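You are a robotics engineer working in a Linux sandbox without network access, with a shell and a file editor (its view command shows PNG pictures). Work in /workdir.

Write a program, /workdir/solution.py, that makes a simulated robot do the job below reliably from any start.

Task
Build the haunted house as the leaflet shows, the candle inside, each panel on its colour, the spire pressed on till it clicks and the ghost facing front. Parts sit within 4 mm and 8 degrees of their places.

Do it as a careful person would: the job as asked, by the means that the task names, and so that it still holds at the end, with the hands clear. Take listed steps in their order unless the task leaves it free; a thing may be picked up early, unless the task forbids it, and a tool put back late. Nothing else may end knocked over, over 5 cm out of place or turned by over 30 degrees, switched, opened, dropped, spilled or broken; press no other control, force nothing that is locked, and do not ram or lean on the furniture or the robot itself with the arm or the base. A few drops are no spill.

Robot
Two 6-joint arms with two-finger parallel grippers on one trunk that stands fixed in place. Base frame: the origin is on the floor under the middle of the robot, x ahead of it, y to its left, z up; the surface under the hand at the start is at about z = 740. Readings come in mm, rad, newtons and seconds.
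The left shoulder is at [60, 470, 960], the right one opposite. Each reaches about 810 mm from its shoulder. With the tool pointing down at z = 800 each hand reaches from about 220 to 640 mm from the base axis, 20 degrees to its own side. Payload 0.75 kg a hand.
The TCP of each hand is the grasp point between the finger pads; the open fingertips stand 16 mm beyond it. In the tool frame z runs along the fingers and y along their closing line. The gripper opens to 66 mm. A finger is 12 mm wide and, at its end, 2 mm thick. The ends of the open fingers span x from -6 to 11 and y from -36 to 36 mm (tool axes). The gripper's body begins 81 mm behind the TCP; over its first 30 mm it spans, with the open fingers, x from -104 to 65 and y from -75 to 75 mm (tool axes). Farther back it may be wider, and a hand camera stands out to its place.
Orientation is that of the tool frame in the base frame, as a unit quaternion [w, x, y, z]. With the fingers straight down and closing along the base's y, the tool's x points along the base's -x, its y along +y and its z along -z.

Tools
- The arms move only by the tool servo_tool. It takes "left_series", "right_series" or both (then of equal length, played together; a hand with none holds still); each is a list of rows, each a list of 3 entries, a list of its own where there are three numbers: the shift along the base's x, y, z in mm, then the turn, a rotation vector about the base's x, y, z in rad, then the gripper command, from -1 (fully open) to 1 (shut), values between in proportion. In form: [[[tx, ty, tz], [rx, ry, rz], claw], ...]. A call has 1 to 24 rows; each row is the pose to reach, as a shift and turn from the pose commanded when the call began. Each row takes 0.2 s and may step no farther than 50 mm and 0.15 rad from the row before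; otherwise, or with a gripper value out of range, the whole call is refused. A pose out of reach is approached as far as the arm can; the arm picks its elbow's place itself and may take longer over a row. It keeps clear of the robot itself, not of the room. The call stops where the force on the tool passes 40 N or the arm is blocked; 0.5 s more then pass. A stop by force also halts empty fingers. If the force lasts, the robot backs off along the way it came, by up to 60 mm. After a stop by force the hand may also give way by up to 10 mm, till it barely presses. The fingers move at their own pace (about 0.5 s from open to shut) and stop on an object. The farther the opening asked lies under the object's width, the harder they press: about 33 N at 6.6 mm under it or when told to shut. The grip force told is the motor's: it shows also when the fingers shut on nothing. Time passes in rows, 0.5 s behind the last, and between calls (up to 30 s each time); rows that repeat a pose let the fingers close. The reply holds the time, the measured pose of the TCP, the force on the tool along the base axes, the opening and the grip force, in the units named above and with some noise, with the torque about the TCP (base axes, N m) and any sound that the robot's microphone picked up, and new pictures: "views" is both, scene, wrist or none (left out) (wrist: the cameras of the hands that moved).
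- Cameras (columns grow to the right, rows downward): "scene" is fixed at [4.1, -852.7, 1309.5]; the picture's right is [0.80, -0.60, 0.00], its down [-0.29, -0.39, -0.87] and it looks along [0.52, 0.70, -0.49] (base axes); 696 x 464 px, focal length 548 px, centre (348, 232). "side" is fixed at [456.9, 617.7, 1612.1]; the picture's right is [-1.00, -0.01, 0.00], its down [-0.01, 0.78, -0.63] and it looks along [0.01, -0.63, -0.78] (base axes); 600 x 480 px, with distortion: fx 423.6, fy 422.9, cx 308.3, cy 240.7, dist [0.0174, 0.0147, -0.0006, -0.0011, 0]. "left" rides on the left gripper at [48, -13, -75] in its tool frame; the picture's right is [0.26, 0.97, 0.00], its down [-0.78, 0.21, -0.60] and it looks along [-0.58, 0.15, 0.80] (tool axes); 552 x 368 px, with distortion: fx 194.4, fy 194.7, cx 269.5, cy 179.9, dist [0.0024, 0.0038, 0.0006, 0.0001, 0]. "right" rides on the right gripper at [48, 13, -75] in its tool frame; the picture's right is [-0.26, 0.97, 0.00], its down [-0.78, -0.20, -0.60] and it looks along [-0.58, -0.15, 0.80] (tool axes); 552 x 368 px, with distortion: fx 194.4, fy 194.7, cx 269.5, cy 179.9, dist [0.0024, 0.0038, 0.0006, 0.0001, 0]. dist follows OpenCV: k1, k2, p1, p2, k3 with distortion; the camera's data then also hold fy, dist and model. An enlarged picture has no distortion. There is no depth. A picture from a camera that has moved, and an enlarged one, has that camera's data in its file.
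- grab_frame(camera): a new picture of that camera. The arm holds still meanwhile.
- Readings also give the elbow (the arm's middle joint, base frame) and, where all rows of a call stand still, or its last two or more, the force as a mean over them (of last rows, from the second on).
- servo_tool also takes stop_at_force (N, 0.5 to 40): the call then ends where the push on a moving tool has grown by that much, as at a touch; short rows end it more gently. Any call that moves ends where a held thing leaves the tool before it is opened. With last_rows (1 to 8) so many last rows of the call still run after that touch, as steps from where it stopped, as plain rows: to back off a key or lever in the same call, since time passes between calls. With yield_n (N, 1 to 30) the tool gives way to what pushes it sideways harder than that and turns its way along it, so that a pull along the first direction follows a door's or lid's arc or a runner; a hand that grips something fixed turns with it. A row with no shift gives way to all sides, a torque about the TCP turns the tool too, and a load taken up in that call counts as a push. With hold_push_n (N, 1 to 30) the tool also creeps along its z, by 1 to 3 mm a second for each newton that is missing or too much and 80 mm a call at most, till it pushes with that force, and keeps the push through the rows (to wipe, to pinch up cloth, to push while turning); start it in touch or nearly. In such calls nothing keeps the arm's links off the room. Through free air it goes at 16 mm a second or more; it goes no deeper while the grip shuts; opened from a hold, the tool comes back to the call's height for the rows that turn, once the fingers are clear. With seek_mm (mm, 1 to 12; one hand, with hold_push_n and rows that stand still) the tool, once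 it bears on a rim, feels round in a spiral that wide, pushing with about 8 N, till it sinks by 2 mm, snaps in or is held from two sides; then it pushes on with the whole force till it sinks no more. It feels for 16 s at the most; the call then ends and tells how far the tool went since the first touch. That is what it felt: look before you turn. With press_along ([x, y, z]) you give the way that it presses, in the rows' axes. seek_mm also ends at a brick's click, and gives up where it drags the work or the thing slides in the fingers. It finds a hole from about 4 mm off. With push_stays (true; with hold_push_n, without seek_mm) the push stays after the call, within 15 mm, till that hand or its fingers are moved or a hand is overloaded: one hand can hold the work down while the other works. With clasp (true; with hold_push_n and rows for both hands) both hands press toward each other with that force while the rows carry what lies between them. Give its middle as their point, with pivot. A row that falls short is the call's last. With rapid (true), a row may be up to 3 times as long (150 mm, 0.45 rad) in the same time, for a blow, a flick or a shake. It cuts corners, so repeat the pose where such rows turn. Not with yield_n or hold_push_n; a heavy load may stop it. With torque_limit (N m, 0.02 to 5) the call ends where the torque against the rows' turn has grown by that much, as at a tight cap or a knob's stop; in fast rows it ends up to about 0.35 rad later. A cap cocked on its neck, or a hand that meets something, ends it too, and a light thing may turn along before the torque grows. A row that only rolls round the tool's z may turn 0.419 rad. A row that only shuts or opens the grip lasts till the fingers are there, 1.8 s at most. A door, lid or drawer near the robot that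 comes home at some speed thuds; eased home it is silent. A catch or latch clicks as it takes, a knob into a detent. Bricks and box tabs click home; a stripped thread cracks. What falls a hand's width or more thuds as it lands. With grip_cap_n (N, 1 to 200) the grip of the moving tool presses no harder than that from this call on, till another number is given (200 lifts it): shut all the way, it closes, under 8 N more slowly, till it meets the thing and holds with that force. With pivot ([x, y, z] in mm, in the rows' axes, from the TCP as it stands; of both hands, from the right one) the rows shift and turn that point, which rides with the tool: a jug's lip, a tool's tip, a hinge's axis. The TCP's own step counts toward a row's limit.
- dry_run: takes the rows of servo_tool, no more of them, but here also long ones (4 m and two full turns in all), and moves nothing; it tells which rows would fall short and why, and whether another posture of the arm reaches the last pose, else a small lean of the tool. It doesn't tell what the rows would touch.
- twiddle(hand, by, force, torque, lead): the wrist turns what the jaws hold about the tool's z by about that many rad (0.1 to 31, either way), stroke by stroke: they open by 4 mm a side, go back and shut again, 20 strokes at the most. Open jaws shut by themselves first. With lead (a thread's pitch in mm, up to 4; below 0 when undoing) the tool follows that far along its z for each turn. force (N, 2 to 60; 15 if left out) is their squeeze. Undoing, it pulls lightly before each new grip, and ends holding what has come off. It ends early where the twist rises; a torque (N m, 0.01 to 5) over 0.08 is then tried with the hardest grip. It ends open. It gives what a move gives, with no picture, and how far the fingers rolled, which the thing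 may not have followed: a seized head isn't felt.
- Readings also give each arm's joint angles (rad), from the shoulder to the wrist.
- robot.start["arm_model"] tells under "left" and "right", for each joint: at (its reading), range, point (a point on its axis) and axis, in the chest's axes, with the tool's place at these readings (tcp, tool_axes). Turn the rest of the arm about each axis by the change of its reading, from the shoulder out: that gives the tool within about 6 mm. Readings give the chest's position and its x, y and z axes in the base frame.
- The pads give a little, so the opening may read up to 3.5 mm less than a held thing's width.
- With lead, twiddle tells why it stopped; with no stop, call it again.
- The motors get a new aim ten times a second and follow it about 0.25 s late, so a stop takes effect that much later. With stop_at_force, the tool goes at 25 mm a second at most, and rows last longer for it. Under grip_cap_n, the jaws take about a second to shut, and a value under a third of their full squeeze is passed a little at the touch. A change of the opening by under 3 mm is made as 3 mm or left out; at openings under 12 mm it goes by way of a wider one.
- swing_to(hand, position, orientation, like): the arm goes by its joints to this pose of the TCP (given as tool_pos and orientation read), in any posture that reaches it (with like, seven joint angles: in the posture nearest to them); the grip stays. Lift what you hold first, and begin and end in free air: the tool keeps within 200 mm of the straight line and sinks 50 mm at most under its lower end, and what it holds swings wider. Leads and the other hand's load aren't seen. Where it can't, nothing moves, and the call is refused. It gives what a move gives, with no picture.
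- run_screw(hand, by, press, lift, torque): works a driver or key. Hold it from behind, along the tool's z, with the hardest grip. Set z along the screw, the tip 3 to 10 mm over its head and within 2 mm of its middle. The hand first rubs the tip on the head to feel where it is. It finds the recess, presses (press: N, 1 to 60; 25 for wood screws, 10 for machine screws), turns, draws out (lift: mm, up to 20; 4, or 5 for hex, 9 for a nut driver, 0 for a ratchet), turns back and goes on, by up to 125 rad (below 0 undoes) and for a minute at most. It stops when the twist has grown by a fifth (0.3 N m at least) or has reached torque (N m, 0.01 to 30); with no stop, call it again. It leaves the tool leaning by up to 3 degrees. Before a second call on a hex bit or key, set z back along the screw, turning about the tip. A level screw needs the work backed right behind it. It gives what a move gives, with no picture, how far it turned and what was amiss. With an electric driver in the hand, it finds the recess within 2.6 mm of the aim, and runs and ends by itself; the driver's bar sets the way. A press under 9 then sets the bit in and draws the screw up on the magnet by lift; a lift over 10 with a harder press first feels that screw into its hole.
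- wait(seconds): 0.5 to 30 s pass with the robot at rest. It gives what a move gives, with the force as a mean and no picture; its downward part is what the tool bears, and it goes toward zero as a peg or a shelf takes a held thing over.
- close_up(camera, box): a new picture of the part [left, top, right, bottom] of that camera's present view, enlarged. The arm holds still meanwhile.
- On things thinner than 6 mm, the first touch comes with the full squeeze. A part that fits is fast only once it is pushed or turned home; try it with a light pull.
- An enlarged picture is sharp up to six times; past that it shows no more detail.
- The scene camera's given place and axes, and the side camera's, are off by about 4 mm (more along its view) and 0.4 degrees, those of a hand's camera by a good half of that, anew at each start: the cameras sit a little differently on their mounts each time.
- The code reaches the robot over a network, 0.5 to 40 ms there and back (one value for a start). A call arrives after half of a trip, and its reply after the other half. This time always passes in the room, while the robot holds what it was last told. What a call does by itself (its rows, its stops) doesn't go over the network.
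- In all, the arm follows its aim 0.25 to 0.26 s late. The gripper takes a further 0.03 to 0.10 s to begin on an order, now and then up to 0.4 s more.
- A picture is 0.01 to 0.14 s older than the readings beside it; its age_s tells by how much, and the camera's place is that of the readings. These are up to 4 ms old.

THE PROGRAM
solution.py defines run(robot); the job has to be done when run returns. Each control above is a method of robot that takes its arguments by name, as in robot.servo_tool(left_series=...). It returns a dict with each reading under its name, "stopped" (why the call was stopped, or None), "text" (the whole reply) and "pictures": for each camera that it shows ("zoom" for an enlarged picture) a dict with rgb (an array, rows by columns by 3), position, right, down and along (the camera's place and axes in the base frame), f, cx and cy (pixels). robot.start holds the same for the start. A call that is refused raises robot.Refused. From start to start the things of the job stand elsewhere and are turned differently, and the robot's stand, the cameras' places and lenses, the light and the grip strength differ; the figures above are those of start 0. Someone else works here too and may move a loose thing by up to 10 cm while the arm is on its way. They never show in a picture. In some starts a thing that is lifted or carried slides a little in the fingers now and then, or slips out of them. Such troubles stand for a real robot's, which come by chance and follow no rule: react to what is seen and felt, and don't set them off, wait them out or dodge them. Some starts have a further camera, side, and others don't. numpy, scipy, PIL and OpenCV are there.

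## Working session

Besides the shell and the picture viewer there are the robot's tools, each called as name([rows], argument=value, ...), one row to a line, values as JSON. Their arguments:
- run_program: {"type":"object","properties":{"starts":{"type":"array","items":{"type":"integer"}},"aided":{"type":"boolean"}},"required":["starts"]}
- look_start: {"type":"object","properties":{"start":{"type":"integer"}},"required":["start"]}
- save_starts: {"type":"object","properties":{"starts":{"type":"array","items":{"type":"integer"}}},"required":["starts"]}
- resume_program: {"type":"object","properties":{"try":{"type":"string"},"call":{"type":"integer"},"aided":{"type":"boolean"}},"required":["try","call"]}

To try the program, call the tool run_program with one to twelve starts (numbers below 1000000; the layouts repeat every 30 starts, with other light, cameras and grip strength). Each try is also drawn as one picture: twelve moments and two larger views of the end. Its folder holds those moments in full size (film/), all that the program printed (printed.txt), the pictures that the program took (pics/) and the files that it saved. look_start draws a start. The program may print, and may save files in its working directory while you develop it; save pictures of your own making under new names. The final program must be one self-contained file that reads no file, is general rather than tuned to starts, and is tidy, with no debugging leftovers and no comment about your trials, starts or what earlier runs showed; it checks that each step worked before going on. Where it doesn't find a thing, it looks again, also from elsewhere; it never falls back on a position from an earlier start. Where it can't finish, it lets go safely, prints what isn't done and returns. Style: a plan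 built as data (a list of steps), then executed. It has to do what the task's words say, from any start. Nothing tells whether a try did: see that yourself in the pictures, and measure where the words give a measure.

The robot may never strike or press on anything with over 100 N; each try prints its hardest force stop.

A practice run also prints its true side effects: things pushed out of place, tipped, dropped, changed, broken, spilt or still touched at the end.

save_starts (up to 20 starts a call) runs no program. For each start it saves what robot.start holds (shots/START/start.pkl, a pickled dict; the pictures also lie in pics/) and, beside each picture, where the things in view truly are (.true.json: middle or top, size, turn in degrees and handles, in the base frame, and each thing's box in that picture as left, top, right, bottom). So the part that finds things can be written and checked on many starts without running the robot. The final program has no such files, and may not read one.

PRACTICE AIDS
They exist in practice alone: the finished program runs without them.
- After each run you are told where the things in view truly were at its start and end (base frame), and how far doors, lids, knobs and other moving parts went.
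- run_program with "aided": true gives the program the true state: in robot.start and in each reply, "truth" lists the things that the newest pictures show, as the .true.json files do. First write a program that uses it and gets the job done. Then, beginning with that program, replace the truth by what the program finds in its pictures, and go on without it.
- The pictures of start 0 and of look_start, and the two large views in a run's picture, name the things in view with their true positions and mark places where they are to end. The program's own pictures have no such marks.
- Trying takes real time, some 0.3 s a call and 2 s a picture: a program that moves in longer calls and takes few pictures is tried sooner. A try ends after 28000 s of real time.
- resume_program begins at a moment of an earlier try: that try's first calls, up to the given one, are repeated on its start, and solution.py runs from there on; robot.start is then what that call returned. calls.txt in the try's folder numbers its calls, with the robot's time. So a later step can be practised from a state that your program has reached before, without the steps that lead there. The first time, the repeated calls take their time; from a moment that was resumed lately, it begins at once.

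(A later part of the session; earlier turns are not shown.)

```bash
cd /workdir && wc -l src/*.py && grep -n "clearings" -r src | head && grep -n "def ghost_model" -A32 src/b_models.py
```

```text
   244 src/a_math.py
   205 src/b_models.py
   371 src/c_world.py
   254 src/d_see.py
   120 src/e_scene.py
   187 src/f_move.py
   351 src/g_find.py
   282 src/h_route.py
   308 src/i_handle.py
   228 src/j_build.py
    39 src/z_plan.py
  2589 total
src/h_route.py:131:    def clearings(self, thing):
132:def ghost_model(faced):
133-    """With its face, its wavy hem and its square foot, or round while it is not known where the face is."""
134-    solids = [lathe([(12, 15.2), (35, 14), (42, 13.2), (48, 11.2), (52.5, 6.6), (54.3, 2.5)], WHITE)]
135-    if faced:
136-        fold = np.r_[lathe([(0, 16.1), (14, 15)]).corners, [(17.9, 0, 0), (-17.9, 0, 0)]]
137-        solids += [Solid(fold @ rot_z(k * np.pi / 4), WHITE) for k in range(4)] + [block((12, 12), -12, 0, WHITE, sharp=False)]
138-        solids += [Solid(apply(pose(at, rot_x(np.pi / 2)), lathe([(-0.4, r), (0.4, r)], sides=12).corners), HOLE)
139-                   for at, r in zip(FACE, (1.9, 1.9, 2.3))]
140-    else:
141-        solids += [lathe([(0, 17), (14, 15)], WHITE, sharp=False), lathe([(-12, 5), (0, 7)], WHITE, sides=12, sharp=False)]
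142-    headings = range(0, 360, 15) if faced else (0,)
143-    return Model(solids, int(faced), 12, grasps([(0, 30)], 28, range(-105, 106, 15), headings, short=3)
144-                 + grasps([(0, 40)], 30, (-140, -125, 125, 140), headings, cost=2, short=3), (0, 97), stands=True, bother=5)
145-
146-
147-def tree_model():
148-    outlines = [[(-15.8, 0), (15.8, 0), (7, 20.5), (-7, 20.5)], [(-7, 20.5), (7, 20.5), (4.3, 80), (-4.3, 80)],
149-                [(-4.3, 80), (4.3, 80), (0, 115)]]
150-    for branch in ([(5.9, 44.5), (18.6, 52), (26.7, 71.5), (5.4, 55)], [(4.8, 69.5), (14.5, 76.5), (20.3, 96), (4.3, 80)]):
151-        outlines += [branch, [(-x, z) for x, z in branch]]
152-    return Model([slab(outline, 6, BARK) for outline in outlines] + [tenon(20, 6, 13, BARK, 1.5)], 2, 13,
153-                 grasps([(0, 52), (0, 75)], 6) + grasps([(-11, 84), (11, 84)], 6, cost=0.5)
154-                 + grasps([(0, 30)], 6, (-60, -50, -40, 40, 50, 60, 70), cost=0.3)
155-                 + grasps([(0, 31)], 13, (-70, -60, 60, 70, 80), (90,), cost=1, short=2))
156-
157-
158-def fence_model():
159-    solids = [block((80, 6), 0, 5, WHITE), block((80, 6), 20.7, 25.7, WHITE), tenon(56, 6, 13, WHITE, 1.5)]
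160-    solids += [loft([(0, 8.2, 5.8), (33.3, 8.2, 5.8), (39.5, 0.4, 5.8)], WHITE, (x, 0)) for x in (np.arange(6) - 2.5) * 14.05]
161-    return Model(solids, 2, 13, grasps([(0, 23)], 6) + grasps([(-14, 23), (14, 23)], 6, cost=0.35)
162-                 + grasps([(-28, 23), (28, 23)], 6, cost=0.9))
163-
164-
```

```bash
cd /workdir && cat src/h_route.py
```

```text
# ---------------------------------------------------------------- routes

STANDOFF, LIFT, HOVER = 40.0, 30.0, 22.0
GAPE, NARROW_GAPE = 14.0, 6.0
BACKED = pose((0, 0, -STANDOFF))
ALOFT = pose((500, 0, 1500))
LAWN_SPOTS = [(105, 80), (105, 25), (100, -61), (55, -58), (0, -72), (-100, -61), (-108, -10), (-108, 85)]
MEETINGS = np.array([pose(spot, rot_z(yaw * DEG) @ rot_y(pitch * DEG) @ rot_x(roll * DEG))
                     for spot in [(290, 0, 1000), (290, 0, 1060), (350, 0, 1110), (330, 110, 1060), (330, -110, 1060)]
                     for yaw in range(0, 360, 20) for pitch in range(-60, 61, 20) for roll in (-35, 0, 35)])


@dataclass
class Hold:
    """One arm's share in carrying a thing: its grasp, and the thing's poses where it takes it and lets go."""
    arm: Arm
    grasp: Grasp
    start: np.ndarray
    end: np.ndarray
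    gape: float = GAPE      # how much wider than the thing the fingers are as they come round it


def open_hand(grasp, gape=GAPE):
    return hand_model(round(grasp.width + gape))


@functools.lru_cache(None)
def fitting_grasps(model):
    """The grasps at which the open hand keeps clear of the thing itself."""
    space = Space([(ALOFT, model)])
    return [grasp for grasp in model.grasps if space.clearance([(ALOFT @ grasp.pose, open_hand(grasp))], 3) > 2.5]


def crowding(room):
    return ((12 - room) / 6) ** 2 if room > 2.5 else np.inf


@functools.lru_cache(None)
def beside(model, first):
    """What it costs a second hand to hold a thing beside the first, by the thing's turn between them and its grasp."""
    space = Space([(ALOFT @ first.pose, open_hand(first))])

    def cost(tool, grasp):
        if tool[:3, 2] @ first.pose[:3, 2] > 0.8 or norm(apply(tool, PAD) - apply(first.pose, PAD)) < 20:
            return np.inf
        return crowding(space.clearance([(ALOFT @ tool, open_hand(grasp))], 16) - 4)

    return np.array([[cost(turn @ grasp.pose, grasp) for grasp in fitting_grasps(model)] for turn in model.alike(np.eye(4))])


def effort(arm, stages):
    """The worst strain among tool poses that follow one another; inf where the wrist would flip between them."""
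    q = arm.postures(stages)
    return np.where(np.abs(q - q[0]).max((0, -1)) < 1.2, arm.chain.strain(q).max(0), np.inf)


def towing(handle, move):
    """The hand's move that tows a host by this handle through the given one."""
    return move if handle.model.turns else pose((move @ handle.pose - handle.pose)[:3, 3])


class Station:
    """Alike poses of a thing at one place, and what it costs to hold it there, by arm, pose and grasp."""

    def __init__(self, arms, grasps, poses, rise, space, gape=GAPE):
        self.arms, self.grasps, self.poses, self.space, self.gape = arms, grasps, poses, space, gape
        tools = poses[:, None] @ np.array([grasp.pose for grasp in grasps])
        self.stages = np.array([tools, raised(tools, rise), tools @ BACKED])
        self.strain = np.array([effort(arm, self.stages) for arm in arms])

    def crowding(self, k, n, arm=None):
        room, grasp = 12.0, self.grasps[n]
        for T in self.stages[:, k, n]:
            if room > 2.5:
                room = self.space.clearance([(T, open_hand(grasp, self.gape))] + ([arm.forearm_at(T)] if arm else []), room)
        return crowding(room)

    def cheapest(self):
        """For each arm and grasp the least cost, and the number of the pose that gives it."""
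        costs, numbers = np.full(self.strain.shape[::2], np.inf), np.zeros(self.strain.shape[::2], int)
        for a, n in np.ndindex(costs.shape):
            for k in np.argsort(self.strain[a, :, n]):
                if self.strain[a, k, n] < costs[a, n]:
                    cost = self.strain[a, k, n] + self.crowding(k, n, self.arms[a])
                    if cost < costs[a, n]:
                        costs[a, n], numbers[a, n] = cost, k
        return costs, numbers

    def best(self, further, limit):
        """The cheapest way (arm, pose, grasp) to hold it here, given further costs for each arm and grasp."""
        costs, way = self.strain + further[:, None], None
        for a, k, n in zip(*np.unravel_index(np.argsort(costs, axis=None)[:80], costs.shape)):
            if costs[a, k, n] < limit:
                cost = costs[a, k, n] + self.crowding(k, n, self.arms[a])
                if cost < limit:
                    limit, way = cost, (a, k, n)
        return (limit, way) if way else (np.inf, None)

    def after(self, moves):
        """Roughly the least cost for each arm and grasp, had the place and all round it made each of these moves."""
        costs = np.full((len(moves), *self.strain.shape[::2]), np.inf)
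        for n in range(len(self.grasps)):
            crowd = np.array([self.crowding(k, n) for k in range(len(self.poses))])
            roomy = np.isfinite(crowd)
            if roomy.any():
                stages = moves[:, None] @ self.stages[:, None, roomy, n]
                costs[..., n] = np.array([effort(arm, stages) + crowd[roomy] for arm in self.arms]).min(-1).T
        return costs


class Router:
    """Chooses arms and grasps that take a thing to its place: directly, by setting it down or by the other hand."""

    def __init__(self, scene):
        self.scene = scene

    def free_spots(self, thing):
        """Poses in which a thing could stand on the lawn or on the table."""
        scene, base, foot = self.scene, self.scene.things['base'], -thing.model.low[2]
        lawn = [base.pose @ pose((x, y, foot)) for x, y in LAWN_SPOTS]
        table = [pose((x, y, TABLE_Z + foot)) for y in (0, 30, -30, 60, -60, 90, -90, 130, -130, 180, -180, 240, -240, 300, -300)
                 for x in np.arange(scene.front + 25, 620, 25 if abs(y) < 100 else 60)]
        found = []
        for spots, but, room in ((lawn, [base, thing], 10), (table, [thing], 22)):
            space = Space([(other.pose, other.model) for other in scene.present(but)], 0)
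            found += [T for T in spots if space.clearance([(T, thing.model)], room) >= room]
        return [T @ flat_pose(0, 0, 0, yaw * DEG) for T in found for yaw in range(0, 360, 40 if thing.model.turns else 360)]

    def clearings(self, thing):
        """Poses in which a thing, tipped as it is now, could rest on the table far from all else."""
        corners = apply(thing.pose, thing.model.corners)
        tipped = pose(-np.r_[corners.mean(0)[:2], corners[:, 2].min()]) @ thing.pose
        space = Space([(other.pose, other.model) for other in self.scene.present([thing])], 0, self.scene.back)
        spots = [flat_pose(x, y, TABLE_Z, yaw * DEG) @ tipped for x in np.arange(self.scene.front + 90, 560, 45)
                 for y in range(-450, 451, 45) for yaw in range(0, 360, 60)]
        rooms = np.array([space.clearance([(T, thing.model)], 80) for T in spots])
        return [T for T, room in zip(spots, rooms) if room > rooms.max() - 15]

    def route(self, thing, seats, shunned, gape, direct=False, towards=None):
        """The holds that take a thing to one of these poses, best one towards a point, and their cost.

        It shuns holds that have been tried.
        """
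        arms, model = self.scene.arms, thing.model
        space, grasps = self.scene.space(but=[thing]), list(fitting_grasps(model))
        if thing.holder in arms:
            grasps.append(Grasp(inverse(thing.local), thing.holder.opening + 2, 0))
            starts, taking = [thing.pose], np.full((2, len(grasps)), np.inf)
            taking[arms.index(thing.holder), -1], first = 0, np.zeros(taking.shape, int)
        else:
            starts = model.alike(thing.pose)
            taking, first = Station(arms, grasps, starts, LIFT, space, gape).cheapest()
            for hold in shunned:
                taking[arms.index(hold.arm)] += [2 * (grasp is hold.grasp) for grasp in grasps]
        ends = np.concatenate([model.alike(seat) for seat in seats])
        target = Station(arms, grasps, ends, model.entry + HOVER, space)
        if towards is not None:
            target.strain += np.linalg.norm(ends[:, None, :3, 3] - towards, axis=-1) / 60
        giving, last = target.cheapest()
        own = np.array([grasp.cost for grasp in grasps])
        a, n = np.unravel_index((taking + giving + own).argmin(), taking.shape)
        cost = (taking + giving + own)[a, n]
        holds = [Hold(arms[a], grasps[n], starts[first[a, n]], ends[last[a, n]], gape)]
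        taking, giving = taking + own + model.bother, giving + own
        if cost > taking.min() + giving.min() and not direct:
            relay = (self.via_stand if model.stands else self.via_air)(thing, grasps, taking, giving, cost, space)
            if relay:
                cost, (a, left, m), (b, taken, n) = relay
                holds = [Hold(arms[a], grasps[m], starts[first[a, m]], left, gape),
                         Hold(arms[b], grasps[n], taken, ends[last[b, n]])]
        return holds, cost

    def via_stand(self, thing, grasps, taking, giving, limit, space):
        """The cheapest way to set a thing down and to take it anew: its cost, and twice an arm, a pose and a grasp."""
        relay, stations = None, [Station(self.scene.arms, grasps, thing.model.alike(T), LIFT, space) for T in self.free_spots(thing)]
        least = np.array([[(station.strain + further[:, None]).min() for further in (taking, giving)] for station in stations])
        for k in np.argsort(least.sum(1)) if stations else ():
            if least[k].sum() >= limit:
                break
            station = stations[k]
            cost, one = station.best(taking, limit - least[k, 1] - 0.2)
            more, two = station.best(giving, limit - cost) if one else (0, None)
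            if two:
                limit = cost + more
                relay = (limit, *((a, station.poses[j], n) for a, j, n in (one, two)))
        return relay

    def via_air(self, thing, grasps, taking, giving, limit, space):
        """The same for passing it from one hand to the other."""
        arms, model, relay = self.scene.arms, thing.model, None
        sharing, places = np.array([beside(model, grasp) for grasp in grasps]), MEETINGS @ pose(-model.middle)
        costs = taking[:, :, None, None] + sharing + giving[::-1, None, None, :sharing.shape[2]]
        for a, m, j, n in zip(*np.unravel_index(np.argsort(costs, axis=None)[:24], costs.shape)):
            cost, turn = costs[a, m, j, n], model.alike(np.eye(4))[j]
            if cost + 0.3 >= limit:
                break
            holds = (arms[a], grasps[m].pose), (arms[1 - a], turn @ grasps[n].pose)
            strain = sum(effort(arm, np.array([places @ tool, places @ tool @ BACKED @ BACKED])) for arm, tool in holds)
            for k in np.argsort(strain)[:30]:
                if cost + strain[k] < limit:
                    one, two = ([(places[k] @ tool, hand_model(30)), arm.forearm_at(places[k] @ tool)] for arm, tool in holds)
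                    if min(space.clearance(one + two + [(places[k], model)], 30), Space(one).clearance(two[1:], 30),
                           Space(two).clearance(one[1:], 30)) >= 30:
                        limit = cost + strain[k]
                        relay = (limit, (a, places[k], m), (1 - a, places[k] @ turn, n))
        return relay

    def prospects(self, jobs, host, moves):
        """Roughly what the jobs (a part, its seat on the base) would cost after each of these moves of a host."""
        scene, base = self.scene, self.scene.things['base']
        built, gone, total = [(thing.pose, thing.model) for thing in scene.family(base)], scene.family(base), 0
        for thing, seat in jobs:
            model, grasps, still = thing.model, fitting_grasps(thing.model), np.eye(4)[None]
            gone.append(thing)
            if host is base or thing.holder is host:
                source = Station(scene.arms, grasps, model.alike(thing.pose), LIFT, scene.space(but=gone))
                target = Station(scene.arms, grasps, model.alike(base.pose @ seat), model.entry + HOVER, Space(built))
                taking = np.minimum(source.after(still if host is base else moves) + [grasp.cost for grasp in grasps], 20)
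                giving = np.minimum(target.after(moves if host is base else still), 20)
                relay = taking.min((1, 2)) + giving.min((1, 2))
                if not model.stands:
                    sharing = np.array([beside(model, grasp).min(0) for grasp in grasps])
                    relay = ((taking[..., None] + sharing).min(2) + giving[:, ::-1]).min((1, 2))
                total = total + np.minimum((taking + giving).min((1, 2)), relay + model.bother) ** 1.5
            built.append((base.pose @ seat, model))
        return total

    def best_tow(self, jobs, host, handle, home, leash, but=()):
        """The move of a host, towed by a part on it, that eases the jobs most, and by how much.

        It turns as it trails behind the part, and stays within a leash of its home.
        """
        scene, T = self.scene, host.pose
        board, grip = Model(host.model.solids[:1]), handle.pose[:3, 3]
        space = Space([(thing.pose, thing.model) for thing in scene.present(scene.family(host) + list(but))], 0, scene.back + 10)
        room, lever = min(space.clearance([(T, board)], 9), 9) - 1, grip - apply(T, board.middle)
        ticks = np.linspace(-1.3 * leash, 1.3 * leash, 31)
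        moves = [flat_pose(*(grip + (x, y, 0)), (lever[0] * y - lever[1] * x) / (board.radius ** 2 + norm(lever[:2]) ** 2)) @ pose(-grip)
                 for x in ticks for y in ticks]
        moves = np.array([np.eye(4)] + [
            move for move in moves if norm((move @ T - home)[:2, 3]) < leash and (move @ T)[0, 3] > scene.front + 80
            and all(space.clearance([(between(T, move @ T, share), board)], room) >= room for share in (1, 0.7, 0.35))])
        corners = (moves @ T @ np.c_[board.corners, np.ones(8)].T)[:, :3]
        overhang = np.maximum(scene.front - corners[:, 0].min(1), 0)
        costs = self.prospects(jobs, host, moves) + (overhang / 20) ** 2 + np.linalg.norm(corners - corners[0], axis=1).mean(1) / 25
        costs[0] -= 8
        return moves[costs.argmin()], costs[0] - costs.min()

    def tow_hold(self, host, handle, move):
        """The hold on a part that tows its host through a move, or through as much of it as can be done."""
        scene, grasps, family = self.scene, fitting_grasps(handle.model), self.scene.family(host)
        for share in (1, 0.65, 0.35):
            part = between(host.pose, move @ host.pose, share) @ inverse(host.pose)
            ends = [Station(scene.arms, grasps, towing(handle, M) @ handle.model.alike(handle.pose), 0,
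                            scene.space(family, [(M @ thing.pose, thing.model) for thing in family if thing is not handle]))
                    for M in (np.eye(4), part)]
            costs, best = ends[0].strain + ends[1].strain + [grasp.cost for grasp in grasps], (np.inf, None)
            for a, k, n in zip(*np.unravel_index(np.argsort(costs, axis=None), costs.shape)):
                if costs[a, k, n] < best[0]:
                    cost = costs[a, k, n] + sum(end.crowding(k, n, scene.arms[a]) for end in ends)
                    if cost < best[0]:
                        best = cost, Hold(scene.arms[a], grasps[n], ends[0].poses[k], ends[1].poses[k])
            if best[1]:
                return best[1], part
        raise Trouble(f'no hand can slide the {host.name}')

    def spots_to_wait(self, thing, seats, move, swept):
        """The free spots from which a thing is best taken to its seat later, when the base has made a move."""
        scene, base, model = self.scene, self.scene.things['base'], thing.model
        earlier, grasps = list(seats)[:list(seats).index(thing)], fitting_grasps(model)
        house = [(move @ base.pose, base.model)] + [(move @ base.pose @ seats[part], part.model) for part in earlier]
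        space, rated = scene.space([base, thing] + earlier, house), []
        giving = Station(scene.arms, grasps, model.alike(move @ base.pose @ seats[thing]), model.entry + HOVER, space).cheapest()[0]
        for T in self.free_spots(thing):
            on_lawn = T[2, 3] > BOARD_Z
            if on_lawn or swept.clearance([(T, model)], 20) >= 20:
                station = Station(scene.arms, grasps, model.alike(move @ T if on_lawn else T), LIFT, space)
                further = np.minimum(giving - giving.min() if np.isfinite(giving.min()) else 0 * giving, model.bother + 3)
                rated.append((station.best(further, 20)[0], T))
        return [T for _, T in sorted(rated, key=lambda entry: entry[0])[:10]]
```

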